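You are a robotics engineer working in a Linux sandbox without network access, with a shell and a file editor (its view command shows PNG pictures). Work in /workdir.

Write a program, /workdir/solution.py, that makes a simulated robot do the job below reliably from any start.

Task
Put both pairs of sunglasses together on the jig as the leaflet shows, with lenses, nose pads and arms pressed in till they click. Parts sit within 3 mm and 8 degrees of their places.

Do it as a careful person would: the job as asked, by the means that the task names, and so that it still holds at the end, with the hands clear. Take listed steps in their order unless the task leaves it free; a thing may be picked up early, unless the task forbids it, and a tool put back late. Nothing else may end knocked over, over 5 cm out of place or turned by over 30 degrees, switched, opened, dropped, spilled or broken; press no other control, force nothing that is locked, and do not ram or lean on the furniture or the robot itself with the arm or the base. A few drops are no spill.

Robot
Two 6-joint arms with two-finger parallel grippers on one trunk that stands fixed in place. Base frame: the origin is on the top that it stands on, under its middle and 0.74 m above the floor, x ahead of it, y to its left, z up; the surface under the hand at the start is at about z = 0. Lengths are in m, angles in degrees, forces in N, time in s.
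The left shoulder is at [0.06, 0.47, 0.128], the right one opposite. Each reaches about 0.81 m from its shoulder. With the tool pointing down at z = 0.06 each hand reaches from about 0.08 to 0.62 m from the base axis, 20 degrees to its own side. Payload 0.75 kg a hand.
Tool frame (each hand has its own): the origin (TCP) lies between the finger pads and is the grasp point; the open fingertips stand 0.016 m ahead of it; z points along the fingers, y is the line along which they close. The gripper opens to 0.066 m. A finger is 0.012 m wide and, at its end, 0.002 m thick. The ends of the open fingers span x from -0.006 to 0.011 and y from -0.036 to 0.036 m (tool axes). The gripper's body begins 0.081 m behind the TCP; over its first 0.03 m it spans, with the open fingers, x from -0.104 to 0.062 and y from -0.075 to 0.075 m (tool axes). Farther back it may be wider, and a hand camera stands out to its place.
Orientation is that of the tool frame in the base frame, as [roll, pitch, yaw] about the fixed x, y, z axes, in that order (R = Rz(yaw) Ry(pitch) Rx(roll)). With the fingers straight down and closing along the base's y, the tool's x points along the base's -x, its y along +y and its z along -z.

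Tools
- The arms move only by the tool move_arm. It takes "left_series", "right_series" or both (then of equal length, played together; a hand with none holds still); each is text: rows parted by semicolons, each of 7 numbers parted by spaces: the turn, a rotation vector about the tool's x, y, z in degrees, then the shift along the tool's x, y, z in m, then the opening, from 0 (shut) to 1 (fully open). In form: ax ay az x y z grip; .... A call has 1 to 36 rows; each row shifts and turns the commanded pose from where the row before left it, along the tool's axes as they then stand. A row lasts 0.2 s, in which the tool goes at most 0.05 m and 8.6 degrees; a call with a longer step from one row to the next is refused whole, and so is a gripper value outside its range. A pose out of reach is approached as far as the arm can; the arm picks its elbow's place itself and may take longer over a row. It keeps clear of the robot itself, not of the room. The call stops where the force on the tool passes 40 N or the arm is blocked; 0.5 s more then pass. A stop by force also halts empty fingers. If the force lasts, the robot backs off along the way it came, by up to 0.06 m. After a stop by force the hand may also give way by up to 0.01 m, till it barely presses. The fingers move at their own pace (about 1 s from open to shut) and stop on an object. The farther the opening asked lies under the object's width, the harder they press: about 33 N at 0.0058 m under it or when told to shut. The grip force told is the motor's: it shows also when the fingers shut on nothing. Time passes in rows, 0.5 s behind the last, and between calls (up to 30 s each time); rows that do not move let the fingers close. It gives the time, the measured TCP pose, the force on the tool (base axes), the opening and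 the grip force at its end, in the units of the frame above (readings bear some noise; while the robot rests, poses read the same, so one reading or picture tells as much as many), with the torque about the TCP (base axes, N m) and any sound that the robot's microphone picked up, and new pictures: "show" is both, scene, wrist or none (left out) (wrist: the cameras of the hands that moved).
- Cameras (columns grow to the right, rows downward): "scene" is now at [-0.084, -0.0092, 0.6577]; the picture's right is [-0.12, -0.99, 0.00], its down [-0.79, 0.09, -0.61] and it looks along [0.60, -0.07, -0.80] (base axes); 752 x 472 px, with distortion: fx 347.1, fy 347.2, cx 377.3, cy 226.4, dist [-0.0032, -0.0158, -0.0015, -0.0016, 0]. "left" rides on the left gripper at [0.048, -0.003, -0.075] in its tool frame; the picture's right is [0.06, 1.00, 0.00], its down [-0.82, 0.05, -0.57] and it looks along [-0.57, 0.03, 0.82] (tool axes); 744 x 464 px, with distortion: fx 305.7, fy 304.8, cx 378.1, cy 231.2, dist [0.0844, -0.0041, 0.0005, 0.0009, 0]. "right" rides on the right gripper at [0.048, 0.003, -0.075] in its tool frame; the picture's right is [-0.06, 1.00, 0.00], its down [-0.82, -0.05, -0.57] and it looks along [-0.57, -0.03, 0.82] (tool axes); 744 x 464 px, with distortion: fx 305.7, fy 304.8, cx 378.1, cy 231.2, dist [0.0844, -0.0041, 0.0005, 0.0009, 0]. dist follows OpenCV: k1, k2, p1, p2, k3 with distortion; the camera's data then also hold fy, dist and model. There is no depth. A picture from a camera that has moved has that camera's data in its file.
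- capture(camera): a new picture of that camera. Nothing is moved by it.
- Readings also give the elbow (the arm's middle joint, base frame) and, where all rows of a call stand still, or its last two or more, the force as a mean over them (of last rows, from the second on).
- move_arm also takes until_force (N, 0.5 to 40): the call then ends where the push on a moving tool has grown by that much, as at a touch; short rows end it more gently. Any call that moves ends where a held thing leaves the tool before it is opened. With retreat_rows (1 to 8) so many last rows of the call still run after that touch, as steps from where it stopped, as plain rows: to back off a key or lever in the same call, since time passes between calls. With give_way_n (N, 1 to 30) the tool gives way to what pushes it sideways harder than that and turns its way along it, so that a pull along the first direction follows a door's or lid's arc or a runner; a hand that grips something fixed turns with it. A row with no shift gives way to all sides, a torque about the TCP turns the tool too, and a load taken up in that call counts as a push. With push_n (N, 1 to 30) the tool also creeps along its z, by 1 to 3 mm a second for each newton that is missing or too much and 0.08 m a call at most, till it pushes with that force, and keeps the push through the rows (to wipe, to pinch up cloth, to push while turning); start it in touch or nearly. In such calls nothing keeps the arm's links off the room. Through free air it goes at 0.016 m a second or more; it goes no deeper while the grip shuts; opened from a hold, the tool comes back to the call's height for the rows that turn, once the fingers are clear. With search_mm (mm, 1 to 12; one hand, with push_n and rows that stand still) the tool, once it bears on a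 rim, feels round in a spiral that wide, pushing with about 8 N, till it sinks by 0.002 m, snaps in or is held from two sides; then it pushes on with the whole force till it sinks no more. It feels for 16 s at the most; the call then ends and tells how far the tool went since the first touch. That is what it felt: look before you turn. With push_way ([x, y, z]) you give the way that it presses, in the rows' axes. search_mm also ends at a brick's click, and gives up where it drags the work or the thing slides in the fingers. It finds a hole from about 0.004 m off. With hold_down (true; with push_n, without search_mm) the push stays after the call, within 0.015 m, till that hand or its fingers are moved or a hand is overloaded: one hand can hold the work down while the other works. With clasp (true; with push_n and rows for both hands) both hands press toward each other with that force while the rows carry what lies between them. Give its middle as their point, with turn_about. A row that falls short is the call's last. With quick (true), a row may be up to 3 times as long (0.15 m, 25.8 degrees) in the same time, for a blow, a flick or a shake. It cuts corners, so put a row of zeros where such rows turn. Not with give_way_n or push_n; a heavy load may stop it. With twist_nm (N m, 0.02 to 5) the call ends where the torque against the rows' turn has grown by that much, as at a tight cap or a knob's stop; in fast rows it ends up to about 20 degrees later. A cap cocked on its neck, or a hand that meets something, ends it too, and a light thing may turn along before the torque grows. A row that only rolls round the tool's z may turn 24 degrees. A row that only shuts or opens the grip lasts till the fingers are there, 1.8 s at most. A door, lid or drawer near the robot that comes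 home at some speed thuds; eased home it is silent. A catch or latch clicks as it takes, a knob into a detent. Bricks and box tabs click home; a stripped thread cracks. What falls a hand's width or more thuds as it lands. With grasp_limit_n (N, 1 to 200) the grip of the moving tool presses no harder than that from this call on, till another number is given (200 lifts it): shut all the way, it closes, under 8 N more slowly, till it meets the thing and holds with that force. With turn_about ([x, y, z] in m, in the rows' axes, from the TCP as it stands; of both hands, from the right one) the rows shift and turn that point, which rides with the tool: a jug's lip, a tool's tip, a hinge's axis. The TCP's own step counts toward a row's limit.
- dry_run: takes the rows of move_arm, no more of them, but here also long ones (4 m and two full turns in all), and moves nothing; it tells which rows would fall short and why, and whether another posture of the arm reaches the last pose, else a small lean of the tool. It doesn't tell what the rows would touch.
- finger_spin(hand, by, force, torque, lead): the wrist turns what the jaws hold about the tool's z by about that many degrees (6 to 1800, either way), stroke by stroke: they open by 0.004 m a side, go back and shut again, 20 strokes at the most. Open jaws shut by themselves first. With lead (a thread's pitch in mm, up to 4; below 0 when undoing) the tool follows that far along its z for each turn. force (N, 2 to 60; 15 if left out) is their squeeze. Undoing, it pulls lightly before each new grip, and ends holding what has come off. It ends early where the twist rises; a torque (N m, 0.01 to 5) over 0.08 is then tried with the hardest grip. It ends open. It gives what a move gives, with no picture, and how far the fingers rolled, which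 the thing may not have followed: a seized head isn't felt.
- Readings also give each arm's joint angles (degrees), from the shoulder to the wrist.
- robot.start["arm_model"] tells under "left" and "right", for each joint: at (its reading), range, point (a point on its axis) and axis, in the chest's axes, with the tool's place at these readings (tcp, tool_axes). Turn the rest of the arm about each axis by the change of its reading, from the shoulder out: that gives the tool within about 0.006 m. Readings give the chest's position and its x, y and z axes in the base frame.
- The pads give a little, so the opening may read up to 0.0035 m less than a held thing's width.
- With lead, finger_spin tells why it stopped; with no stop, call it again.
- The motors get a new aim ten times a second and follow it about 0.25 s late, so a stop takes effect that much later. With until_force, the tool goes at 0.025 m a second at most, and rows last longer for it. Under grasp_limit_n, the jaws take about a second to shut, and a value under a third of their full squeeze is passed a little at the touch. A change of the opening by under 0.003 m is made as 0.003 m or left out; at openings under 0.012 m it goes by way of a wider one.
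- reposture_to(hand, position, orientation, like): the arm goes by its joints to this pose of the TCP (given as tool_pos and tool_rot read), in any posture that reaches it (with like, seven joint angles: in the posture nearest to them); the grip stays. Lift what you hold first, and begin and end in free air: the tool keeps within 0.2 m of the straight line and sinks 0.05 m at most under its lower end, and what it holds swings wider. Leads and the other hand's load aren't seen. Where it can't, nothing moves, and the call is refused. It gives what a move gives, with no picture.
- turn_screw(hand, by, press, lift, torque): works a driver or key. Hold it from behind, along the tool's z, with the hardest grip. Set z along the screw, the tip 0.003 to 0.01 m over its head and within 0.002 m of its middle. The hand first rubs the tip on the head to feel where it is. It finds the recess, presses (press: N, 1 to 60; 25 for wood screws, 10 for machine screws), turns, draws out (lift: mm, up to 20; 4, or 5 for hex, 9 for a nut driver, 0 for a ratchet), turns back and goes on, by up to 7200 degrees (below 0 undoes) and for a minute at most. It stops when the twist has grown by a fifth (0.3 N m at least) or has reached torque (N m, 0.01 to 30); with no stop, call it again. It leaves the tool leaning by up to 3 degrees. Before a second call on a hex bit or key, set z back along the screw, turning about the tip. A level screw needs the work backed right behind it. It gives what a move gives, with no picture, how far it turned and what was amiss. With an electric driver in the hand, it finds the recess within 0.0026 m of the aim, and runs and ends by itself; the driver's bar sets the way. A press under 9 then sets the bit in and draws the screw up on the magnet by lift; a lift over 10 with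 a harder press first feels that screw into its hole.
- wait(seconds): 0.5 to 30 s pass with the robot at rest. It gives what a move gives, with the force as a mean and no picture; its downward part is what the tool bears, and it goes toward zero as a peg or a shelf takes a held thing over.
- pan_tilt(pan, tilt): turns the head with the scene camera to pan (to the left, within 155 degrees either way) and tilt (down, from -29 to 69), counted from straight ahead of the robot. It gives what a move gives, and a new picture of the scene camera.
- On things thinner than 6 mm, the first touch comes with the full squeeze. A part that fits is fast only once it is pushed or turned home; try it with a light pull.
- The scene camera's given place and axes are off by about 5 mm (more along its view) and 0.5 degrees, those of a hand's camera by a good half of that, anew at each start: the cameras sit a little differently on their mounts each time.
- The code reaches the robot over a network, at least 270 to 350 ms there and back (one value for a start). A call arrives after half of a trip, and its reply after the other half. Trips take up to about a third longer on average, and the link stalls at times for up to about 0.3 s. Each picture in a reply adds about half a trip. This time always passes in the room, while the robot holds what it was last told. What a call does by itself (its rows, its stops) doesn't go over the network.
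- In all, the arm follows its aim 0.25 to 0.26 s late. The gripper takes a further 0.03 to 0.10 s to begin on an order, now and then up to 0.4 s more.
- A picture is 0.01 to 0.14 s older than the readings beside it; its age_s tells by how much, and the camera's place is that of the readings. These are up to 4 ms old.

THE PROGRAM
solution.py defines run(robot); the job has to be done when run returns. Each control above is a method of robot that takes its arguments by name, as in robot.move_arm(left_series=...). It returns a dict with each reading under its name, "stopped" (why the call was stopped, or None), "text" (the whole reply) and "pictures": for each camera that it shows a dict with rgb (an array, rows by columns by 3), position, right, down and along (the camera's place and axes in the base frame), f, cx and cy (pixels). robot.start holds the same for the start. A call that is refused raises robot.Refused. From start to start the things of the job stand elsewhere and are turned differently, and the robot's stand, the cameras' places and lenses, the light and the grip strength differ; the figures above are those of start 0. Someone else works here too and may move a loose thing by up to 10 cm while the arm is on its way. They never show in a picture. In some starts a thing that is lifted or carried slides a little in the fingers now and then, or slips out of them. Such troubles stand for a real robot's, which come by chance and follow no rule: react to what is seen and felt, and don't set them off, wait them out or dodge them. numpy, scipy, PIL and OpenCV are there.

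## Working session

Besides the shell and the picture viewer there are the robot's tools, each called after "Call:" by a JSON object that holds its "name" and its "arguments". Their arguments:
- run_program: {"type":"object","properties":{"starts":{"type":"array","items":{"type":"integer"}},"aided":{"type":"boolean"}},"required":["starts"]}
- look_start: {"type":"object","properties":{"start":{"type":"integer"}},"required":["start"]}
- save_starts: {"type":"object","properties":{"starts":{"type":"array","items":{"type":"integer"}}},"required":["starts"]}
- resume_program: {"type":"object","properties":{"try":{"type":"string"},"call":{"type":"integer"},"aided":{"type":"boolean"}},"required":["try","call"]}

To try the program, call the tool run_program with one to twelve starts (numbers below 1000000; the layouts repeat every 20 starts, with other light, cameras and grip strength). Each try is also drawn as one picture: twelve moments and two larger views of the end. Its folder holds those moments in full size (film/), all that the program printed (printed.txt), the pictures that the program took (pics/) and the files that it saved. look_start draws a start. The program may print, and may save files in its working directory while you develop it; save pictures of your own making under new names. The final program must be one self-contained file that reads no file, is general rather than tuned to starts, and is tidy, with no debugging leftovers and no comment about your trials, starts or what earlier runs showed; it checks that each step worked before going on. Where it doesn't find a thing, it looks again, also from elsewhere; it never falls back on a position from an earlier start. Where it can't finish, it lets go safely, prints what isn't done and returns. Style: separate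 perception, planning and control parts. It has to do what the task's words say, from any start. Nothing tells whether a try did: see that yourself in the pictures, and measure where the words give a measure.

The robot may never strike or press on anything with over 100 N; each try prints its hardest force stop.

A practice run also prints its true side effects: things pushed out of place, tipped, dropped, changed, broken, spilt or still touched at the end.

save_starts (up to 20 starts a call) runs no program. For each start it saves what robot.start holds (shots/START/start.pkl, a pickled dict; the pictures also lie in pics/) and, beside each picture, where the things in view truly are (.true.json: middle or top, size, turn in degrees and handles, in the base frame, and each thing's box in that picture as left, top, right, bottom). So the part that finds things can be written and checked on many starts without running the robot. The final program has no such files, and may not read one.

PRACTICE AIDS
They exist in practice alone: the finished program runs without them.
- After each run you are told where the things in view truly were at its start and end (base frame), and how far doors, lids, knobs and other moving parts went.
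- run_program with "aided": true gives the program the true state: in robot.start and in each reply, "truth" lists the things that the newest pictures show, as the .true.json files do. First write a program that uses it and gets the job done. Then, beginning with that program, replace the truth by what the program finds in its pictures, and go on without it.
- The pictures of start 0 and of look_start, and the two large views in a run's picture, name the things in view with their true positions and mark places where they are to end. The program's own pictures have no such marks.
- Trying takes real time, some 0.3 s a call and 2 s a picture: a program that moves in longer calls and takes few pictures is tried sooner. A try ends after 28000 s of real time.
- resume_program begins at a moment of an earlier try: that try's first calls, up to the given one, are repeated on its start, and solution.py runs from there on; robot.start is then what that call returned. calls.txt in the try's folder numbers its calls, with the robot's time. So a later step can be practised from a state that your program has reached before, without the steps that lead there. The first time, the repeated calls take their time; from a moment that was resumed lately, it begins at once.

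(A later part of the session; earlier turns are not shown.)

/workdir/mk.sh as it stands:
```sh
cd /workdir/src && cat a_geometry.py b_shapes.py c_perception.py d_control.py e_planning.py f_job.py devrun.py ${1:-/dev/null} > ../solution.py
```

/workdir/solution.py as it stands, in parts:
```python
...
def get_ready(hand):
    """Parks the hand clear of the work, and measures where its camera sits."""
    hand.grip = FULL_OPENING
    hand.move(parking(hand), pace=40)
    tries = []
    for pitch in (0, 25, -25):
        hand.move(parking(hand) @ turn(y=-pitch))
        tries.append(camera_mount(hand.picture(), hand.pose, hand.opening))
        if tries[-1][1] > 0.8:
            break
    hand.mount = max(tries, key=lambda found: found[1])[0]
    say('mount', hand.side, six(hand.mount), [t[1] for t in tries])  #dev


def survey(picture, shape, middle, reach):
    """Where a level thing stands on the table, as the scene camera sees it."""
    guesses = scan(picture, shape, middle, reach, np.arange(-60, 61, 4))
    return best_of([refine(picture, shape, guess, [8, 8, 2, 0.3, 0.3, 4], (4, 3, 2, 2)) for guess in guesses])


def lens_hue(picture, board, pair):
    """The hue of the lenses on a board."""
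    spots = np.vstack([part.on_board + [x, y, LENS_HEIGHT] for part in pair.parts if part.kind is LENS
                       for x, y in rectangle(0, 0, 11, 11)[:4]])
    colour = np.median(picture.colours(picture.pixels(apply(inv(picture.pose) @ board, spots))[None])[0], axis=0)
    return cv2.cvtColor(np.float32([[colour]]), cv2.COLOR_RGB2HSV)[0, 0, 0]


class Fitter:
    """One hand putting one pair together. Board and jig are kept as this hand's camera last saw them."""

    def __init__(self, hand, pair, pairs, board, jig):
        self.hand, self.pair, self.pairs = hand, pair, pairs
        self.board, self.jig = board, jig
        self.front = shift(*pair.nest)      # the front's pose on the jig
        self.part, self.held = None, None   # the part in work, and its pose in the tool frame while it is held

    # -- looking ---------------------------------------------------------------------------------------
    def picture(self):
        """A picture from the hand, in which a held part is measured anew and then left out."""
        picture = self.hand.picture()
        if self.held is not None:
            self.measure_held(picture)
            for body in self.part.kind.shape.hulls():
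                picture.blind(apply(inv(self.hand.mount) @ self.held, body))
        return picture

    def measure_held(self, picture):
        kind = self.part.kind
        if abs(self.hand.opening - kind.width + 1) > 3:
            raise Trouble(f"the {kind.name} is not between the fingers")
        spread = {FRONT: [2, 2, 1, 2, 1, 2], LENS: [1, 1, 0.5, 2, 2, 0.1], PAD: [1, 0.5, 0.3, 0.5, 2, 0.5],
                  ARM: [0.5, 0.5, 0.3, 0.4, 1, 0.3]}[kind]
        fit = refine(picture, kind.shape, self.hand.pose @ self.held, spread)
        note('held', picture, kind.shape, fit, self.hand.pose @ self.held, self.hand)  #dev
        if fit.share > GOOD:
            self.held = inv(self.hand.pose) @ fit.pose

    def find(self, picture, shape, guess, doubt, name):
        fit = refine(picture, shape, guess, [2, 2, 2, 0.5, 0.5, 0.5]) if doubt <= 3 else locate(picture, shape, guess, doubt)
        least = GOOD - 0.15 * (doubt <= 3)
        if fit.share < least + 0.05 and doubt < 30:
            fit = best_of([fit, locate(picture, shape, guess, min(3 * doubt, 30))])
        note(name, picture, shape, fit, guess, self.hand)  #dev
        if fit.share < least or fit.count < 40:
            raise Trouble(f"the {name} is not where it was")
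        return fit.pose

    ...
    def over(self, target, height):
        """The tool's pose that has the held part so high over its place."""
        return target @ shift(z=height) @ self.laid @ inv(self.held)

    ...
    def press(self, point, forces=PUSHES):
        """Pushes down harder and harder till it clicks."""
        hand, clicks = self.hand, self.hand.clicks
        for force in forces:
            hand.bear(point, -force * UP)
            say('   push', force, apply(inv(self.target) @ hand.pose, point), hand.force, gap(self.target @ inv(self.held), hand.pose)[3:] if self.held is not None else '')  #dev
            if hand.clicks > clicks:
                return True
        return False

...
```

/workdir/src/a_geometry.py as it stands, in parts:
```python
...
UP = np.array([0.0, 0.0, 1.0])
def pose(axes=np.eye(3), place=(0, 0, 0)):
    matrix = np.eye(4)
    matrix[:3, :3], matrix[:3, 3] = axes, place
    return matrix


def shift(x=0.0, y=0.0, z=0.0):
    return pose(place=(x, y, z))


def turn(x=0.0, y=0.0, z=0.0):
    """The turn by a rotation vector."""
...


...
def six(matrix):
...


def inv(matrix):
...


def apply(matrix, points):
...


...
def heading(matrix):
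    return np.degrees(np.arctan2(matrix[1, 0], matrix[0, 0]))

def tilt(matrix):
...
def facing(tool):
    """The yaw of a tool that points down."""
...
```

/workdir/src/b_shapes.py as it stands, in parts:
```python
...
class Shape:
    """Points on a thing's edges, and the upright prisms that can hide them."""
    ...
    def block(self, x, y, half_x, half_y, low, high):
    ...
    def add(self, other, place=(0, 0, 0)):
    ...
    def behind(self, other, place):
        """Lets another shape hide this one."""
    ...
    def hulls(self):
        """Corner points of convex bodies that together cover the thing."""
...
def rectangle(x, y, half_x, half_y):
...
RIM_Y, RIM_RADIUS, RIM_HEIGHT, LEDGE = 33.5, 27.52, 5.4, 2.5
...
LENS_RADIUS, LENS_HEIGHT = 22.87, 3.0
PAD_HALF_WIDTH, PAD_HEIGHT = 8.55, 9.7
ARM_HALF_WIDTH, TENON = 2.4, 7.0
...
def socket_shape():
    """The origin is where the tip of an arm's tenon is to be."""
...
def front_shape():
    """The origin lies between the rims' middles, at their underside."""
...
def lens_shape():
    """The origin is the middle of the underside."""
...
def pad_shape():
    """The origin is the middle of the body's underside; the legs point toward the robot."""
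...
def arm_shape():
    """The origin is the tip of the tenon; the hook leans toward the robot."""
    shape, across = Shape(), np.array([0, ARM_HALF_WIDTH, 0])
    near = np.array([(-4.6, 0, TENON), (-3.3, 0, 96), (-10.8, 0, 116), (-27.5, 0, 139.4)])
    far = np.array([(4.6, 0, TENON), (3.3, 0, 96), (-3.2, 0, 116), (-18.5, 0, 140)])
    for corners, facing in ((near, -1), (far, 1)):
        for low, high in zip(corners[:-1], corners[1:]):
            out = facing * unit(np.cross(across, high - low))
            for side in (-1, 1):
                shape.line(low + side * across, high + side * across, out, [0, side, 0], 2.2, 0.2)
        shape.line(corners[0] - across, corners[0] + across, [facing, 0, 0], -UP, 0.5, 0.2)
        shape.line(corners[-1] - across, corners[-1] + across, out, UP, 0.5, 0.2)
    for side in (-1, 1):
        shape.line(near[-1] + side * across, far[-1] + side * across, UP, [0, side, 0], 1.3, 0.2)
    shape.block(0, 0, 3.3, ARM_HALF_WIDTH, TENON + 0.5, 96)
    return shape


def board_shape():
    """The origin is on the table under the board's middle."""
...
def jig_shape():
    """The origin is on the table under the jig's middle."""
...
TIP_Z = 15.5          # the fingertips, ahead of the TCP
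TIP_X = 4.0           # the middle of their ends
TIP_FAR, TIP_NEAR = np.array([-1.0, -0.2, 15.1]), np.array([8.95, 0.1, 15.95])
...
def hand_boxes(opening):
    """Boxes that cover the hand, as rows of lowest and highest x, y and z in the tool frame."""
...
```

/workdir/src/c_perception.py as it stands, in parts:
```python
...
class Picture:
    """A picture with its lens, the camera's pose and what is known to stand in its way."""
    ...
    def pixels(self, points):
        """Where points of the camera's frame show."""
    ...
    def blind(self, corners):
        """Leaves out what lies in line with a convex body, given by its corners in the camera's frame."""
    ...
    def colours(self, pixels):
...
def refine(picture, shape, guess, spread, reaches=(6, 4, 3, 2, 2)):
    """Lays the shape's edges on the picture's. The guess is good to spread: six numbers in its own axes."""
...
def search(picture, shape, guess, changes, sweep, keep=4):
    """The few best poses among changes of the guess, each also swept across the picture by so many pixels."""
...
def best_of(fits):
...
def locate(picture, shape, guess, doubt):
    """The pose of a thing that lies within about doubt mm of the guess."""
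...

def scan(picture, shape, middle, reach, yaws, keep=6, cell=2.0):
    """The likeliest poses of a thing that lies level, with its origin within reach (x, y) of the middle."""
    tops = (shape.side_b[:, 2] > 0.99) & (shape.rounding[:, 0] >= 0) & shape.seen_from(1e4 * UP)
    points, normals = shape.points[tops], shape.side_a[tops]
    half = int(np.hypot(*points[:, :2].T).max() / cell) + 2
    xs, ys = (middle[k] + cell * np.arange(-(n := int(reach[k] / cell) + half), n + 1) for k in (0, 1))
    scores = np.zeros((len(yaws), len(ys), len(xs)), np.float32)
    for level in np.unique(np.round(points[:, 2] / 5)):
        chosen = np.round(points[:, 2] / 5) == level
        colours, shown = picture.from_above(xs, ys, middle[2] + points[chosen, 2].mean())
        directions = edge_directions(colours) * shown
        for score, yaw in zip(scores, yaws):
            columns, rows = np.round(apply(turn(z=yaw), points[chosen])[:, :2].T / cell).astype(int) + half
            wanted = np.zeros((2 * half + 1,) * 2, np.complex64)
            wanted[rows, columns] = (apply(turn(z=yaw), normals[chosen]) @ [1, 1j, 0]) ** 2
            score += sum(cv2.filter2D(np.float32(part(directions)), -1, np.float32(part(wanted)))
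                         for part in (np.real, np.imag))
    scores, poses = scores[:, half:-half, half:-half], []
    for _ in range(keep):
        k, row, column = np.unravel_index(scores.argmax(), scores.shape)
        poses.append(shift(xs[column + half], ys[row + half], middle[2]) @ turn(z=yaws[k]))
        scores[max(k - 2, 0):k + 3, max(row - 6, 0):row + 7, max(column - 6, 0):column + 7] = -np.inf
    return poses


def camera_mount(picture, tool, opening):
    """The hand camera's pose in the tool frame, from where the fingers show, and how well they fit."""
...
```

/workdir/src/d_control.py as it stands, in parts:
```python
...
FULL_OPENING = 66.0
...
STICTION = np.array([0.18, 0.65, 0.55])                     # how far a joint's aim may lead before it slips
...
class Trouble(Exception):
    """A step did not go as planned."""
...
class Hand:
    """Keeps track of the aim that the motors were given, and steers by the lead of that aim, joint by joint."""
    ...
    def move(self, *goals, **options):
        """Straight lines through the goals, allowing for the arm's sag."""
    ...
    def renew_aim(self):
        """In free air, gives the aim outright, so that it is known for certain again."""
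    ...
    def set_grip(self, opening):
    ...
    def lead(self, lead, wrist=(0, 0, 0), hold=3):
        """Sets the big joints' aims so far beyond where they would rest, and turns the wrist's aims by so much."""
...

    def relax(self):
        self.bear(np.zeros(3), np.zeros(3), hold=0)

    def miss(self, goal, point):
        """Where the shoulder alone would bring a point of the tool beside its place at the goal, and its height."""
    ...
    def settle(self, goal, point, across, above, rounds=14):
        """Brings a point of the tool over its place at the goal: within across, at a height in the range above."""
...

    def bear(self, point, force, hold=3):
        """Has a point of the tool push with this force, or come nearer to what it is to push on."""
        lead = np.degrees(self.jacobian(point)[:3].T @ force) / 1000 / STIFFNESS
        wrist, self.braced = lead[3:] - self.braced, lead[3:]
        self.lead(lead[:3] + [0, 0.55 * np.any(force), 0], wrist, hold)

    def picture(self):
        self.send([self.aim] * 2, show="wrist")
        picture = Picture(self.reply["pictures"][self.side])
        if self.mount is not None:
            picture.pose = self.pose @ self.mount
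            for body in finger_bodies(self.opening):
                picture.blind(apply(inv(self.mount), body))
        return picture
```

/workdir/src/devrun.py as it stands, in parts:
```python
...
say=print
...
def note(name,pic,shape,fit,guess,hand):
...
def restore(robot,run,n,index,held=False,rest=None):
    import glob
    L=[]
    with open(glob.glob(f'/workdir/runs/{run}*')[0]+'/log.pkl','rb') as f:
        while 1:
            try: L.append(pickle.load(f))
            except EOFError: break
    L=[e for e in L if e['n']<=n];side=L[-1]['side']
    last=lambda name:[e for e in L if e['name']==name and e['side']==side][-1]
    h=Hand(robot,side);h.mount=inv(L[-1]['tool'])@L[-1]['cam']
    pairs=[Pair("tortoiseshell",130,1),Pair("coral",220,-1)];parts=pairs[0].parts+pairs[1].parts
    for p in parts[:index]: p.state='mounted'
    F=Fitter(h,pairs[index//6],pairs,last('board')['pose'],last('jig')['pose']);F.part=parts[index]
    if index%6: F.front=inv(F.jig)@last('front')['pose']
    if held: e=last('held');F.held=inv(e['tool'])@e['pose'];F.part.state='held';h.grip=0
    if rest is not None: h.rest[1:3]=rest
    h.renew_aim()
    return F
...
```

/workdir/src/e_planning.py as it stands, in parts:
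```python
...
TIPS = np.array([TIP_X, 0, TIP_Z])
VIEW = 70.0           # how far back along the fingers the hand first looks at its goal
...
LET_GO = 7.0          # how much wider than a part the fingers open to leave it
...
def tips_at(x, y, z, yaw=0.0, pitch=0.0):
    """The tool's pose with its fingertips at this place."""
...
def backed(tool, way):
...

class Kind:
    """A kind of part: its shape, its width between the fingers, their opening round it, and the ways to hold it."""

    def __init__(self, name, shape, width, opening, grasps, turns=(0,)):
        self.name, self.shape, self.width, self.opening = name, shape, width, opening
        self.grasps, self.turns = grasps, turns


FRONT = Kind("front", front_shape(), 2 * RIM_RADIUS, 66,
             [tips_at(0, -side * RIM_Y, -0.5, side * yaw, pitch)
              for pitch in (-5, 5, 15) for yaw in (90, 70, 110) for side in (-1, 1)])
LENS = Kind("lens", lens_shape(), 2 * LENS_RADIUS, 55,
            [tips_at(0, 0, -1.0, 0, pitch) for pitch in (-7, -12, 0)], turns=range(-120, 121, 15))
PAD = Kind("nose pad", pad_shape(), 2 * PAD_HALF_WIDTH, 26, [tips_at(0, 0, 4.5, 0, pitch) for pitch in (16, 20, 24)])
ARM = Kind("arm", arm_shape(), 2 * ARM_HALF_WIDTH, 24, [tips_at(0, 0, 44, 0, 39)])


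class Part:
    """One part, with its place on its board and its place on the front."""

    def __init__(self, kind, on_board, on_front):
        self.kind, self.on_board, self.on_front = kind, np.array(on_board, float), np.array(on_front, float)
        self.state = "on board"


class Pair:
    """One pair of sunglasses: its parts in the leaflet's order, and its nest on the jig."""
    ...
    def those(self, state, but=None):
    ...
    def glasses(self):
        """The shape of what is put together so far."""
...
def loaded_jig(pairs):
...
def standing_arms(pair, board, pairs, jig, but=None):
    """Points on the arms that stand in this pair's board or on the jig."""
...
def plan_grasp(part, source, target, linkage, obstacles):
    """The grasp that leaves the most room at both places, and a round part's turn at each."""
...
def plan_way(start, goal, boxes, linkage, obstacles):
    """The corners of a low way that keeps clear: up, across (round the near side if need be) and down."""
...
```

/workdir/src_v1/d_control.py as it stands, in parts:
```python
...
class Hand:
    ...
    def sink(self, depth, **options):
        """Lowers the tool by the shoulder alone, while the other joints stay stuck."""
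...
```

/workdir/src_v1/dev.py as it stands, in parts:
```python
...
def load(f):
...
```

View /workdir/pics/a.png

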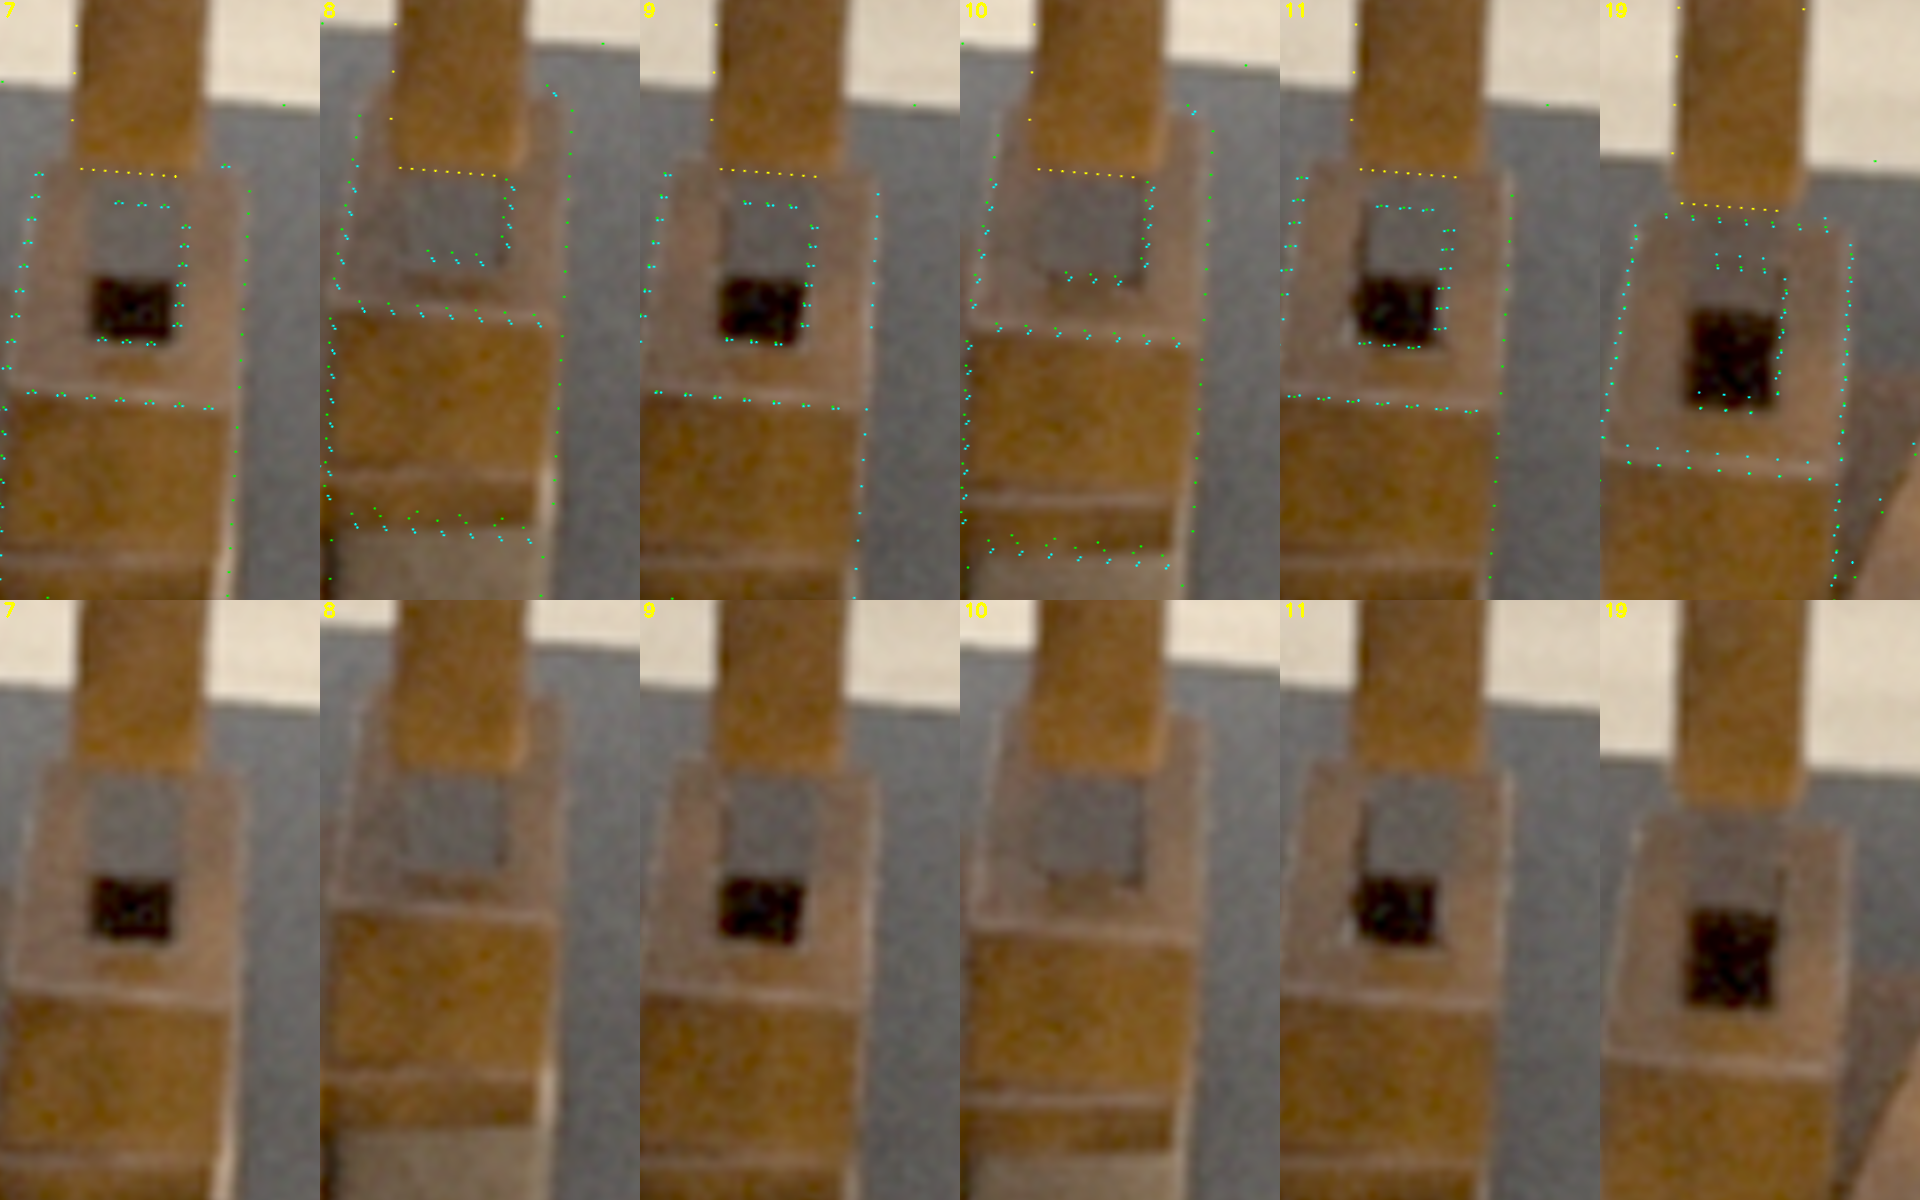

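```bash
cd /workdir/src; cp -r ../src ../src_v2; python - <<'EOF'
s=open('b_shapes.py').read()
s=s.replace("""    shape.block(0, 0, 3.3, ARM_HALF_WIDTH, TENON + 0.5, 96)
""","""    shape.block(0, 0, 3.3, ARM_HALF_WIDTH, TENON + 0.5, 96)
    shape.block(0, 0, 3.2, 1.7, 0.5, TENON + 0.5)
""")
open('b_shapes.py','w').write(s)

s=open('c_perception.py').read()
s=s.replace('''def scan(picture''','''def in_fingers(picture, shape, tool, held, spread):
    """A held part's fit near where it was gripped, and the best one if it has slid or swung between the fingers."""
    tips = tool @ shift(TIP_X, 0, TIP_Z - 4)
    changes = [inv(tool @ held) @ tips @ shift(x, 0, z) @ turn(y=swing) @ inv(tips) @ tool @ held
               for x, z in ((0, 0), (-4, 0), (4, 0), (0, -4), (0, 4)) for swing in range(-24, 25, 4)]
    slid = [refine(picture, shape, start, spread) for start in search(picture, shape, tool @ held, changes, 8)]
    return refine(picture, shape, tool @ held, spread), best_of(slid)


def scan(picture''')
open('c_perception.py','w').write(s)

s=open('d_control.py').read()
s=s.replace('''    def bear(self''','''    def sink(self, point, lowest):
        """Lets the shoulder alone down gently, till a point of the tool rests on something or is this low."""
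        heights = [np.inf, np.inf, apply(self.pose, point)[2]]
        while heights[-1] > lowest and heights[-3] - heights[-1] > 0.3 and len(heights) < 16:
            self.lead([0, STICTION[1] + 0.2, 0])
            heights.append(apply(self.pose, point)[2])
        say('   sink', np.array(heights[2:]) - lowest)  #dev

    def bear(self''')
open('d_control.py','w').write(s)

s=open('e_planning.py').read()
a=s.index("class Kind:");b=s.index("class Part:")
s=s[:a]+'''class Kind:
    """A kind of part: its shape, its width between the fingers, their opening round it, and the ways to hold it."""

    def __init__(self, name, shape, width, opening, play, grasps, turns=(0,)):
        self.name, self.shape, self.width, self.opening = name, shape, width, opening
        self.play = play                    # how far it may move, in its own axes, as it is gripped
        self.grasps, self.turns = grasps, turns


FRONT = Kind("front", front_shape(), 2 * RIM_RADIUS, 66, [2, 2, 1, 2, 1, 2],
             [tips_at(0, -side * RIM_Y, -0.5, side * yaw, pitch)
              for pitch in (-5, 5, 15) for yaw in (90, 70, 110) for side in (-1, 1)])
LENS = Kind("lens", lens_shape(), 2 * LENS_RADIUS, 55, [1, 1, 0.5, 2, 2, 0.1],
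            [tips_at(0, 0, -1.0, 0, pitch) for pitch in (-7, -12, 0)], turns=range(-120, 121, 15))
PAD = Kind("nose pad", pad_shape(), 2 * PAD_HALF_WIDTH, 26, [1, 0.5, 0.3, 0.5, 2, 0.5],
           [tips_at(0, 0, 4.5, 0, pitch) for pitch in (16, 20, 24)])
ARM = Kind("arm", arm_shape(), 2 * ARM_HALF_WIDTH, 24, [0.25, 0.5, 0.15, 0.4, 0.3, 0.3], [tips_at(0, 0, 44, 0, 39)])


'''+s[b:]
s=s.replace('''        self.state = "on board"
''','''        self.state = "on board"             # later "held", "laid" at its place, "loose" elsewhere, or "mounted"
        self.lies = None                    # its pose when loose, if that is known
''')
open('e_planning.py','w').write(s)
EOF
cat > f_job.py <<'EOF'
# ======================================================================================================
# The job
# ======================================================================================================

GOOD = 0.6            # the share of a shape's edges that must be found for it to count as seen
PUSHES = (4, 8, 12, 16, 20, 24, 28, 32)
ATTEMPTS = 6


def parking(hand):
    return tips_at(260, np.sign(hand.linkage.points[0, 1]) * 440, 230)


def get_ready(hand):
    """Parks the hand clear of the work, and measures where its camera sits."""
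    hand.grip = FULL_OPENING
    hand.move(parking(hand), pace=40)
    tries = []
    for pitch in (0, 25, -25):
        hand.move(parking(hand) @ turn(y=-pitch))
        tries.append(camera_mount(hand.picture(), hand.pose, hand.opening))
        if tries[-1][1] > 0.8:
            break
    hand.mount = max(tries, key=lambda found: found[1])[0]
    say('mount', hand.side, six(hand.mount), [t[1] for t in tries])  #dev


def survey(picture, shape, middle, reach):
    """Where a level thing stands on the table, as the scene camera sees it."""
    guesses = scan(picture, shape, middle, reach, np.arange(-60, 61, 4))
    return best_of([refine(picture, shape, guess, [8, 8, 2, 0.3, 0.3, 4], (4, 3, 2, 2)) for guess in guesses])


def lens_hue(picture, board, pair):
    """The hue of the lenses on a board."""
    spots = np.vstack([part.on_board + [x, y, LENS_HEIGHT] for part in pair.parts if part.kind is LENS
                       for x, y in rectangle(0, 0, 11, 11)[:4]])
    colour = np.median(picture.colours(picture.pixels(apply(inv(picture.pose) @ board, spots))[None])[0], axis=0)
    return cv2.cvtColor(np.float32([[colour]]), cv2.COLOR_RGB2HSV)[0, 0, 0]


def scene_picture(robot):
    return Picture(robot.capture(camera="scene")["pictures"]["scene"])


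class Lost(Trouble):
    """The board or the jig is not where it was last seen."""


class Fitter:
    """One hand putting one pair together. Board and jig are kept as this hand's camera last saw them."""

    def __init__(self, hand, pair, pairs, board, jig):
        self.hand, self.pair, self.pairs = hand, pair, pairs
        self.board, self.jig = board, jig
        self.bearings = False               # whether this hand has seen both since the scene camera did
        self.front = shift(*pair.nest)      # the front's pose on the jig
        self.part = None                    # the part in work
        self.gripped = self.held = None     # its pose in the tool frame, as gripped and as last seen
        self.laid = pose()                  # the turn that a round part is laid with
        self.clicks = 0                     # the clicks heard before this part

    # -- looking ---------------------------------------------------------------------------------------

    def picture(self):
        """A picture from the hand, in which a held part is measured anew and then left out."""
        picture = self.hand.picture()
        if self.part and self.part.state == "held":
            self.measure_held(picture)
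            for body in self.part.kind.shape.hulls():
                picture.blind(apply(inv(self.hand.mount) @ self.held, body))
        return picture

    def holds(self):
        return abs(self.hand.opening + 1 - self.part.kind.width) < 2.5

    def measure_held(self, picture):
        kind, tool = self.part.kind, self.hand.pose
        if not self.holds():
            raise Trouble(f"the {kind.name} is not between the fingers")
        fit, slid = in_fingers(picture, kind.shape, tool, self.gripped, kind.play)
        if slid.share > GOOD and slid.share > fit.share + 0.08 and slid.count > fit.count + 4:
            say('   SLID', fit.share, fit.count, slid.share, slid.count, six(inv(self.gripped) @ inv(tool) @ slid.pose))  #dev
            fit, self.gripped = slid, inv(tool) @ slid.pose
        note('held', picture, kind.shape, fit, tool @ self.gripped, self.hand)  #dev
        if fit.share > GOOD:
            self.held = inv(tool) @ fit.pose

    def find(self, picture, shape, guess, doubt, name):
        """The pose of the board or the jig, which should lie within doubt mm of the guess."""
        if doubt <= 3:
            fit, least = refine(picture, shape, guess, [2, 2, 2, 0.5, 0.5, 0.5]), GOOD - 0.15
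        else:
            fit, least = locate(picture, shape, guess, doubt), GOOD
        if fit.share < least + 0.05 and doubt < 30:
            fit = best_of([fit, locate(picture, shape, guess, min(3 * doubt, 30))])
        note(name, picture, shape, fit, guess, self.hand)  #dev
        if fit.share < least or fit.count < 40:
            raise Lost(f"the {name} is not where it was")
        return fit.pose

    def see_source(self, doubt):
        """Looks at the part that is to be picked up, and gives its pose."""
        picture, part = self.picture(), self.part
        if part.state == "loose":
            fit = locate(picture, part.kind.shape, part.lies, doubt)
            note('loose', picture, part.kind.shape, fit, part.lies, self.hand)  #dev
            part.lies = fit.pose if fit.share > GOOD else None
        else:
            self.board = self.find(picture, self.pair.board(), self.board, doubt, "board")
            shape = Shape().add(part.kind.shape).behind(board_shape(), -part.on_board)
            spread = [2, 2, 0.2, 0.2, 0.2, 2] if part.kind in (FRONT, LENS) else [0.3, 0.3, 0.1, 0.3, 0.5, 1]
            fit = refine(picture, shape, self.board @ shift(*part.on_board), spread)
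            note('part', picture, shape, fit, self.board @ shift(*part.on_board), self.hand)  #dev
        if fit.share <= GOOD:
            raise Trouble(f"the {part.kind.name} is not where it was")
        return fit.pose

    def place(self):
        """The pose that the part is to have."""
        return self.jig @ self.front @ shift(*self.part.on_front)

    def see_target(self, doubt):
        """Looks at the jig and at the front on it."""
        picture = self.picture()
        self.jig = self.find(picture, loaded_jig(self.pairs), self.jig, doubt, "jig")
        if self.part.kind is not FRONT:
            fit = refine(picture, self.pair.glasses(), self.jig @ self.front, [0.4, 0.4, 0.15, 0.1, 0.1, 0.3], (3, 2, 2))
            note('front', picture, self.pair.glasses(), fit, self.jig @ shift(*self.pair.nest), self.hand)  #dev
            if fit.share > GOOD:
                self.front = inv(self.jig) @ fit.pose
        if self.part.kind is ARM and doubt <= 3:
            fit = refine(picture, socket_shape(), self.place(), [0.3, 0.3, 0.15, 0.02, 0.02, 0.05], (3, 2, 2))
            note('socket', picture, socket_shape(), fit, self.place(), self.hand)  #dev
            if fit.share > GOOD:
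                self.front = inv(self.jig) @ fit.pose @ shift(*-self.part.on_front)
        return picture

    def see_laid(self):
        """Looks at the part that was let go of, and gives its pose relative to its place."""
        picture, kind = self.see_target(5), self.part.kind
        fit = locate(picture, kind.shape, self.place() @ shift(z=1), 3)
        if fit.share < GOOD + 0.1:
            fit = best_of([fit, locate(picture, kind.shape, self.place() @ shift(z=3), 10)])
        note('placed', picture, kind.shape, fit, self.place(), self.hand)  #dev
        if fit.share < GOOD:
            self.part.state, self.part.lies = "loose", None
            raise Trouble(f"the {kind.name} is not at its place")
        return inv(self.place()) @ fit.pose

    def get_bearings(self):
        """A first look at the board and at the jig, from well above."""
        self.travel(self.jig @ tips_at(-40, self.pair.nest[1], 130))
        self.jig = self.find(self.picture(), loaded_jig(self.pairs), self.jig, 30, "jig")
        if self.pair.those("on board"):
            self.travel(self.board @ tips_at(-50, 0, 190))
            self.board = self.find(self.picture(), self.pair.board(), self.board, 30, "board")
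        self.bearings = True

    def look_round(self):
        """Finds the board and the jig anew with the scene camera."""
        self.travel(parking(self.hand))
        picture = scene_picture(self.hand.robot)
        jig = survey(picture, loaded_jig(self.pairs), (*self.jig[:2, 3], 0), (140, 140))
        board = survey(picture, self.pair.board(), (*self.board[:2, 3], 0), (140, 140))
        say('   round', jig.share, six(jig.pose), board.share, six(board.pose))  #dev
        self.jig, self.board, self.bearings = jig.pose, board.pose, False

    # -- moving ----------------------------------------------------------------------------------------

    def obstacles(self):
        return standing_arms(self.pair, self.board, self.pairs, self.jig, self.part)

    def travel(self, goal):
        holding = self.part and self.part.state == "held"
        boxes = hand_boxes(self.part.kind.width if holding else self.hand.grip)
        if holding:
            points = apply(self.held, np.vstack(self.part.kind.shape.hulls()))
            boxes = np.vstack([boxes, np.c_[points.min(0), points.max(0)].ravel()])
        self.hand.move(*plan_way(self.hand.pose, goal, boxes, self.hand.linkage, self.obstacles()))

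    def over(self, height, x=0.0):
        """The tool's pose that has the held part so high over its place."""
        return self.place() @ shift(x, 0, height) @ self.laid @ inv(self.held)

    def held_off(self):
        """The held part's offset from its place."""
        return apply(inv(self.place()) @ self.hand.pose, self.held[:3, 3])

    def bring(self, clear):
        """Carries the held part nearly to its place, with two looks on the way in."""
        hand, arm = self.hand, self.part.kind is ARM
        self.travel(self.over(clear + 22, -50) if arm else backed(self.over(clear), VIEW - 15))
        self.see_target(15)
        hand.move(self.over(clear + 10, -15) if arm else backed(self.over(clear), 18))
        self.see_target(6)
        hand.move(self.over(clear + 4), pace=8)
        hand.settle(self.over(clear), self.held[:3, 3], 1.0, (0.5, 3), rounds=5)

    def hover(self, clear, across, x=0.0):
        """Steers the held part till a picture shows it just over its place."""
        for tolerance in across + np.array([0.1, 0.15, 0.25, 0.4, 0.6]):
            self.see_target(3)
            aside, height = self.hand.miss(self.over(clear, x), self.held[:3, 3])
            say('   miss', aside, '%.2f' % height)  #dev
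            if np.linalg.norm(aside) < tolerance and -0.5 < height < 2.2:
                return
            self.hand.settle(self.over(clear, x), self.held[:3, 3], across, (0, 1.8), rounds=10)

    def lower(self, rim, sunk, across):
        """Lets the held part down till it has sunk past the rim of its socket, or the top of its peg."""
        hand = self.hand
        for x in (0, 0, 0, 0.8, -0.8, 1.5, -1.5):
            self.hover(rim + 1.2, across, x)
            hand.sink(self.held[:3, 3], self.place()[2, 3] + sunk - 0.7)
            say('   off', self.held_off())  #dev
            if self.held_off()[2] < sunk:
                return
            self.see_target(3)
            say('   off seen', self.held_off())  #dev
            if self.held_off()[2] < sunk:
                return
            if self.part.kind is ARM:
                self.correct_depth(rim - self.held_off()[2])
            hand.settle(self.over(rim + 2), self.held[:3, 3], 1.5, (-0.5, 2.5), rounds=5)
        raise Trouble(f"the {self.part.kind.name} does not find its place")

    def correct_depth(self, rise):
        """Moves the held part's pose along the line of sight, so that it is higher by as much as a touch showed."""
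        sight = self.held[:3, 3] - self.hand.mount[:3, 3]
        along = shift(*sight * np.clip(rise, -4, 4) / (self.hand.pose[2, :3] @ sight))
        self.gripped = self.held = along @ self.held

    def let_go(self, back):
        hand = self.hand
        hand.relax()
        self.part.state = "mounted" if self.clicked() else "laid"
        hand.set_grip(self.part.kind.width + LET_GO)
        hand.move(backed(hand.pose, back), pace=8)

    def clicked(self):
        return self.hand.clicks > self.clicks

    def press(self, point, forces=PUSHES):
        """Pushes down harder and harder till it clicks."""
        for force in forces:
            if not self.clicked():
                self.hand.bear(point, -force * UP)
                say('   push', force, apply(inv(self.place()) @ self.hand.pose, point), self.hand.force)  #dev

    def press_with_fingertips(self, top):
        """Presses a part that lies at its place, in the middle of its top."""
        hand = self.hand
        hand.set_grip(0)
        goal = self.place() @ tips_at(0, 0, top + 1, facing(inv(self.place()) @ hand.pose), 0)
        hand.move(shift(z=4) @ goal, pace=10)
        hand.settle(goal, TIPS, 1.2, (0.3, 4), rounds=8)
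        hand.sink(TIPS, self.place()[2, 3] + top - 1)
        self.press(TIPS)
        if self.clicked():
            self.part.state = "mounted"
        hand.relax()
        hand.move(backed(hand.pose, 30), pace=10)

    # -- the steps -------------------------------------------------------------------------------------

    def pick(self):
        hand, part, kind = self.hand, self.part, self.part.kind
        if part.state == "loose" and part.lies is None:
            raise Trouble(f"the {kind.name} is lost")
        where = part.lies if part.state == "loose" else self.board @ shift(*part.on_board)
        grasp, taken, self.laid = plan_grasp(part, where, self.place(), hand.linkage, self.obstacles())
        grasp = taken @ grasp
        hand.grip = max(kind.opening, 40)
        self.travel(backed(where @ grasp, VIEW))
        hand.move(backed(self.see_source(15) @ grasp, 24))
        where = self.see_source(6)
        hand.grip = kind.opening
        hand.move(backed(where @ grasp, 3), pace=8)
        hand.settle(where @ grasp, TIPS, 1.2, (-0.3, 1.8), rounds=4)
        where = self.see_source(3)
        hand.settle(where @ grasp, TIPS, 0.6, (-0.5, 0.7))
        hand.relax(hold=3)
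        self.gripped = self.held = pinched(inv(hand.pose) @ where @ taken, kind)
        p0 = hand.pose  #dev
        hand.set_grip(0)
        say('   grip', hand.opening, six(inv(where @ grasp) @ p0), six(inv(p0) @ hand.pose))  #dev
        if not self.holds():
            raise Trouble(f"the fingers missed the {kind.name}")
        part.state = "held"
        lifted = shift(z=42 if kind is ARM else 14) @ hand.pose
        hand.move(lifted, pace=5)
        self.picture()
        self.gripped = self.held
        hand.move(backed(lifted, 10 if kind is ARM else 45), pace=15)

    def lay(self):
        """Takes the held part to its place, presses it in if it can be pressed so, and lets go."""
        hand, kind = self.hand, self.part.kind
        self.clicks = hand.clicks
        if kind is FRONT:
            self.bring(2.5)
            self.hover(2.5, 0.4)
            hand.sink(self.held[:3, 3], self.place()[2, 3])
            self.let_go(40)
        elif kind is LENS:
            tips = [tip + [0, side * LENS_RADIUS, 0] for tip in (TIP_FAR, TIP_NEAR) for side in (-1, 1)]
            clear = RIM_HEIGHT - LEDGE + 0.5 - np.clip(apply(inv(self.held), tips)[:, 2].min(), -4, 0)
            self.bring(clear)
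            self.hover(clear, 0.45)
            self.let_go(25)
        elif kind is PAD:
            self.bring(6)
            self.lower(4.8, 2.8, 0.4)
            self.press(self.held[:3, 3], PUSHES[:6])
            self.let_go(25)
        else:
            self.bring(TENON + 1.2)
            self.lower(TENON, 4, 0.35)
            self.press(self.held[:3, 3])
            self.let_go(50)

    def finish(self):
        """Checks the part that was laid, and presses it home."""
        part, off = self.part, self.see_laid()
        aside, height = np.linalg.norm(off[:2, 3]), off[2, 3]
        if part.kind is FRONT and aside < 1.6 and apply(off, rectangle3(RIM_RADIUS, RIM_Y + RIM_RADIUS))[:, 2].max() < 1.4:
            self.front, part.state = shift(*self.pair.nest) @ shift(*off[:2, 3]) @ turn(z=heading(off)), "mounted"
        elif part.kind is LENS and aside < 2.2 and tilt(off) < 5:
            self.press_with_fingertips(LENS_HEIGHT + 1.5)
        elif part.kind is PAD and aside < 1.5 and height < 4 and tilt(off) < 8:
            self.press_with_fingertips(PAD_HEIGHT + height)
        else:
            part.state, part.lies = "loose", self.place() @ off

    def recover(self):
        """Gets the hand into free air after a mishap, with the part if it still has it."""
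        hand, part = self.hand, self.part
        hand.relax()
        if part.state == "held" and not self.holds():
            part.state, part.lies = "loose", None
        if part.state != "held":
            hand.set_grip(min(max(hand.opening + LET_GO, part.kind.opening), FULL_OPENING))
        hand.move(shift(z=40) @ hand.pose if part.state == "held" else backed(hand.pose, 50), pace=10)
        hand.renew_aim()

    def fit(self, part):
        """Takes a part, step by step, from wherever it is to its place."""
        self.part = part
        say('==', self.pair.name, part.kind.name, part.on_front, self.hand.reply['time_s'])  #dev
        steps = {"on board": self.pick, "loose": self.pick, "held": self.lay, "laid": self.finish}
        last = None
        for _ in range(3 * ATTEMPTS):
            try:
                if isinstance(last, Trouble):
                    self.recover()
                if isinstance(last, Lost):
                    self.look_round()
                if part.state == "mounted":
                    return
                if not self.bearings:
                    self.get_bearings()
                last = steps[part.state]()
                say('   ->', part.state, self.hand.reply['time_s'])  #dev
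            except Trouble as trouble:
                print(f"{self.pair.name} {part.kind.name}: {trouble}")
                last = trouble
                if part.state == "loose" and part.lies is None:  #dev
                    self.recover(); self.picture(); scene_picture(self.hand.robot); raise  #dev
        raise Trouble(f"the {part.kind.name} could not be fitted")

    def build(self):
        for part in self.pair.parts:
            self.fit(part)
        self.part = None
        self.travel(parking(self.hand))


def pinched(held, kind):
    """A part's pose in the tool frame once the fingers have centred it and turned it square to their pads."""
    if kind in (PAD, ARM):
        held = shift(*TIPS) @ turn(*np.degrees(np.cross(held[:3, 1], [0, np.sign(held[1, 1]), 0]))) @ shift(*-TIPS) @ held
    middle = apply(held, [0, np.sign(apply(inv(held), TIPS)[1]) * RIM_Y * (kind is FRONT), 0])
    return shift(y=-middle[1]) @ held


def rectangle3(half_x, half_y):
    return [(half_x, 0, 0), (-half_x, 0, 0), (0, half_y, 0), (0, -half_y, 0)]


def run(robot):
    hands = [Hand(robot, "left"), Hand(robot, "right")]
    pairs = [Pair("tortoiseshell", 130, 1), Pair("coral", 220, -1)]
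    for hand in hands:
        get_ready(hand)
    picture = scene_picture(robot)
    jig = survey(picture, jig_shape(), (300, 0, 0), (220, 250))
    boards = [survey(picture, pairs[0].board(), (300, y, 0), (230, 280)) for y in (330, -330)]
    say([(round(f.share, 2), six(f.pose)) for f in (jig, *boards)], [lens_hue(picture, b.pose, pairs[0]) for b in boards])  #dev
    try:
        for pair, hand, board in zip(pairs, hands, boards):
            Fitter(hand, pair, pairs, board.pose, jig.pose).build()
    except Trouble as trouble:
        print("Not done:", trouble)


EOF
sed -i 's/    def relax(self):/    def relax(self, hold=0):/; s/self.bear(np.zeros(3), np.zeros(3), hold=0)/self.bear(np.zeros(3), np.zeros(3), hold)/' d_control.py
sed -i "s/F.held=inv(e\['tool'\])@e\['pose'\];/F.held=F.gripped=inv(e['tool'])@e['pose'];/; s/    h.renew_aim()/    F.bearings=True;h.renew_aim()/" devrun.py
cd ..; sh mk.sh; cat > rep.py <<'EOF'
import sys,glob,re
# brief report of runs
for r in sys.argv[1:]:
    for d in sorted(glob.glob(f'runs/{r}*')):
        T=open(d+'/printed.txt').read().split('\n');out=[];cur=None
        for l in T:
            if l.startswith('=='): w=l.split();cur=[w[1][0]+'-'+w[2]+'@'+w[-1]];out.append(cur)
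            elif cur is None: continue
            elif l.startswith('   off ') and 'seen' not in l: cur.append('o'+re.sub(r'\s+',' ',l[7:]))
            elif l.startswith('   push'): last=l.split()[1]
            elif l.startswith('!!'): cur.append('snap' if l.endswith("None ['heard: snap']") else l[:150])
            elif l.startswith('   ->') and 'held' not in l: cur.append(l.split()[1])
            elif 'SLID' in l or l[:1].isalpha() or 'Trace' in l or 'round' in l: cur.append('<'+l.strip()[:130]+'>')
        print(d);[print('  ',' '.join(c)) for c in out]
EOF
python - <<'EOF'
import pickle,numpy as np
L=pickle.load(open('/workdir/lay.pkl','rb'));print(type(L));
for k,v in (L.items() if isinstance(L,dict) else enumerate(L)):
    print(k,[ (np.round(m[:2,3]).astype(int).tolist(),int(np.degrees(np.arctan2(m[1,0],m[0,0])))) for m in (v.values() if isinstance(v,dict) else v)])
EOF
```

```text
<class 'dict'>
0 [([351, 5], 0), ([289, 290], 1), ([295, -311], -7)]
1 [([344, 66], 0), ([238, 340], 0), ([257, -246], -11)]
2 [([352, 5], 0), ([334, 303], -3), ([303, -311], -6)]
3 [([354, -9], 0), ([322, 336], 24), ([245, -334], 29)]
4 [([206, -98], 0), ([164, 228], 0), ([322, -422], 4)]
5 [([355, -46], 0), ([371, 276], 17), ([268, -349], -9)]
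6 [([350, -92], 0), ([367, 258], -8), ([373, -431], 24)]
7 [([357, 7], 0), ([238, 311], 17), ([279, -290], 17)]
8 [([357, -91], 0), ([395, 256], 37), ([269, -408], -7)]
9 [([300, -99], 0), ([189, 192], 1), ([322, -412], 20)]
10 [([344, 2], 0), ([383, 309], -10), ([281, -329], 17)]
11 [([352, 106], 0), ([362, 425], -31), ([229, -214], 11)]
12 [([250, -99], 0), ([250, 242], 23), ([281, -426], 25)]
13 [([347, 0], 0), ([313, 314], -25), ([263, -340], -16)]
14 [([346, -97], 0), ([271, 207], 3), ([257, -436], -7)]
15 [([308, -56], 0), ([209, 258], 9), ([262, -364], 12)]
16 [([294, 44], 0), ([356, 321], 0), ([213, -259], 9)]
17 [([305, 7], 0), ([272, 321], 4), ([306, -296], -15)]
18 [([357, -45], 0), ([366, 251], 3), ([319, -391], 19)]
19 [([290, -51], 0), ([267, 298], 28), ([317, -381], 25)]
```

Call:
{"name": "run_program", "arguments": {"starts": [1], "aided": true}}

```text
start 1: the program ran to its end; ended at 1400 s after 664 calls; force stops 0; side effects: none; picture: runs/033_start1/film.png
truly, at the start (base frame, m): tortoiseshell sunglasses front middle [0.191, 0.323, 0.026], turned -90.0 degrees; coral sunglasses front middle [0.206, -0.249, 0.026], turned -102.0 degrees; green lens middle [0.253, 0.374, 0.023], turned -90.0 degrees; green lens middle [0.254, 0.274, 0.023], turned -90.0 degrees; orange nose pad middle [0.253, 0.324, 0.025], turned -90.0 degrees; tortoiseshell sunglasses arm middle [0.298, 0.359, 0.08], turned -90.0 degrees; tortoiseshell sunglasses arm middle [0.298, 0.289, 0.08], turned -90.0 degrees; blue lens middle [0.278, -0.213, 0.023], turned -102.0 degrees; blue lens middle [0.257, -0.311, 0.023], turned -102.0 degrees; white nose pad middle [0.267, -0.262, 0.025], turned -102.0 degrees; coral sunglasses arm middle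 [0.318, -0.237, 0.08], turned -102.0 degrees; coral sunglasses arm middle [0.303, -0.306, 0.08], turned -102.0 degrees; coral parts board middle [0.26, -0.26, 0.022], turned -102.0 degrees; camera middle [0.66, -0.42, 0.044], turned -75.0 degrees; tortoiseshell parts board middle [0.246, 0.324, 0.022], turned -90.0 degrees
truly, at the end (base frame, m): tortoiseshell sunglasses front middle [0.35, 0.135, 0.036], turned -89.0 degrees; coral sunglasses front middle [0.35, -0.036, 0.036], turned -90.0 degrees; green lens middle [0.349, 0.169, 0.034], turned 78.0 degrees; green lens middle [0.351, 0.102, 0.034], turned 105.0 degrees; orange nose pad middle [0.355, 0.136, 0.041], turned -89.0 degrees; tortoiseshell sunglasses arm middle [0.35, 0.201, 0.103], turned -88.0 degrees; tortoiseshell sunglasses arm middle [0.353, 0.07, 0.103], turned -87.0 degrees; blue lens middle [0.35, -0.002, 0.034], turned 78.0 degrees; blue lens middle [0.35, -0.069, 0.034], turned 132.0 degrees; white nose pad middle [0.355, -0.036, 0.041], turned -90.0 degrees; coral sunglasses arm middle [0.351, 0.03, 0.103], turned -90.0 degrees; coral sunglasses arm middle [0.352, -0.102, 0.103], turned -87.0 degrees; tortoiseshell parts board middle [0.24, 0.328, 0.022], turned -88.0 degrees; coral parts board middle [0.256, -0.266, 0.022], turned -104.0 degrees
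91 [ 0.15 -0.16 -0.14  0.03  0.47  0.16]
  117 socket 0.90  47 [-0.36 -0.04 -0.07 -0.   -0.    0.  ]
   miss [0.1  0.01] 0.78
   sink [ 5.68  1.27 -0.83]
   off [-0.01 -0.39  2.48]
   push 4 [-0.7  -0.95 -0.04] [-0.23 -0.47  3.65]
   push 8 [-0.49 -1.11 -0.21] [-0.79 -2.13  7.52]
   push 12 [-0.47 -1.04 -0.5 ] [-1.03 -2.64 11.72]
!! 1309.4 None ['heard: snap']
   push 16 [-0.06 -0.92 -1.39] [ 1.68  5.45 15.25]
   -> mounted 1314.2
== coral arm [ 13.05 -65.55   3.55] 1314.2
   plan [19.2  0.   0.   0. ]
  118 board  0.94 231 [-2.79  1.13  0.37 -0.45 -0.51 -0.79]
  118 part   0.97 117 [-0.16 -0.17 -0.14 -0.14 -2.03  0.16]
  119 board  0.97 225 [-1.21 -2.22 -0.18 -0.12  0.47 -0.05]
  119 part   0.98  97 [-0.1  -0.25  0.01 -0.17 -0.09  0.39]
   settle 2 3s [0.05 0.85] 0.83 [ 0.65 -0.02 -0.49] [-0.64  0.03]
  120 board  0.91 200 [ 0.54 -0.02  0.34  0.17 -0.1  -0.08]
  120 part   0.90  65 [-0.15 -0.23  0.   -0.14 -0.24  0.05]
   settle 0 0s [-0.03  0.18] 0.69 [ 0.73 -0.19 -0.98] [-0.64  0.03]
   grip 4.1000000000000005 [-0.64  0.3  -0.63 -0.03  0.05 -1.24] [-0.73  0.16 -0.31 -0.05 -0.2   0.31]
  121 held   1.00  44 [ 0.26 -0.15  0.1   0.12  0.08  0.07]
   -> held 1336.9
  122 held   0.98  43 [ 0.05 -0.01  0.02  0.02  0.02  0.08]
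  122 jig    0.70 498 [-7.15  1.1   0.27 -0.32 -0.19  0.98]
  122 front  0.74 460 [-0.16 -0.08  0.1  -0.07  0.26  0.04]
  123 held   1.00  44 [0.08 0.03 0.03 0.06 0.02 0.09]
  123 jig    0.79 323 [-0.42 -0.89  0.63 -0.07  1.46  0.01]
  123 front  0.84 285 [-0.13 -0.08  0.13 -0.02  0.19  0.02]
   settle 4 11s [0.31 0.51] 0.97 [ 0.11 -0.32  0.58] [-0.64  0.02]
  124 held   1.00  44 [0.03 0.08 0.01 0.12 0.   0.06]
  124 jig    0.80 266 [ 0.89 -0.95  0.68  0.1  -0.28 -0.15]
  124 front  0.90 246 [-0.04 -0.04  0.07 -0.    0.21  0.1 ]
  124 socket 0.88  45 [-0.46  0.04 -0.09 -0.   -0.    0.  ]
   miss [ 0.34 -0.63] 0.77
   settle 8 20s [0.19 0.1 ] 0.31 [ 0.16 -0.06 -0.24] [-0.52 -0.29]
  125 held   1.00  44 [0.03 0.09 0.01 0.15 0.   0.08]
  125 jig    0.81 275 [ 0.32  0.39 -0.31 -0.02 -0.15 -0.08]
  125 front  0.87 243 [-0.02 -0.04  0.07 -0.02  0.25  0.12]
  125 socket 0.90  47 [-0.46  0.11 -0.05  0.   -0.    0.  ]
   miss [0.15 0.42] 0.68
   sink [ 5.58  1.87 -1.43]
   off [-0.27 -1.15  1.87]
   push 4 [-0.85 -1.58  0.46] [-1.34 -3.21  4.04]
   push 8 [-0.63 -1.39  0.16] [-0.87 -0.87  8.96]
   push 12 [-0.5  -1.51 -0.11] [-1.22 -2.02 12.39]
!! 1391.2 None ['heard: snap']
   push 16 [-0.49 -1.71 -1.02] [-1.42 -3.37 14.61]
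   -> mounted 1396.0
```

```bash
cd /workdir; python rep.py 033
```

```text
runs/033_start1
   t-front@3.5 laid mounted
   t-lens@121.8 <SLID 0.859375 55 0.96875 62 [ -1.22  -0.04   0.78   0.68 -10.75  -0.04]> <SLID 0.7301587301587301 46 0.90625 58 [ 1.16  0.09 -0.94 -0.75  9.41  0.03]> laid snap mounted
   t-lens@290.2 laid snap mounted
   t-nose@386.1 o[-0.74 1.03 1.29] snap mounted
   t-arm@462.9 o[0.68 1.13 3.18] snap mounted
   t-arm@583.3 <SLID 0.891566265060241 74 1.0 82 [ 0.13  0.13  1.06 -0.09  0.23  0.05]> <SLID 0.8658536585365854 71 0.9659090909090909 85 [-1.56  0.1  -4.88  0.08  3.68 -0.22]> o[-0.51 1.15 3.19] laid loose o[ 1.86 -0.03 8.48] o[-1.65 -0.24 0.73] snap mounted
   c-front@7.7 laid mounted
   c-lens@901.5 laid snap mounted
   c-lens@996.9 laid snap mounted
   c-nose@1095.4 o[-0.28 -0.45 1.37] snap mounted
   c-arm@1186.9 o[-0.01 -0.39 2.48] snap mounted
   c-arm@1314.2 o[-0.27 -1.15 1.87] snap mounted
```

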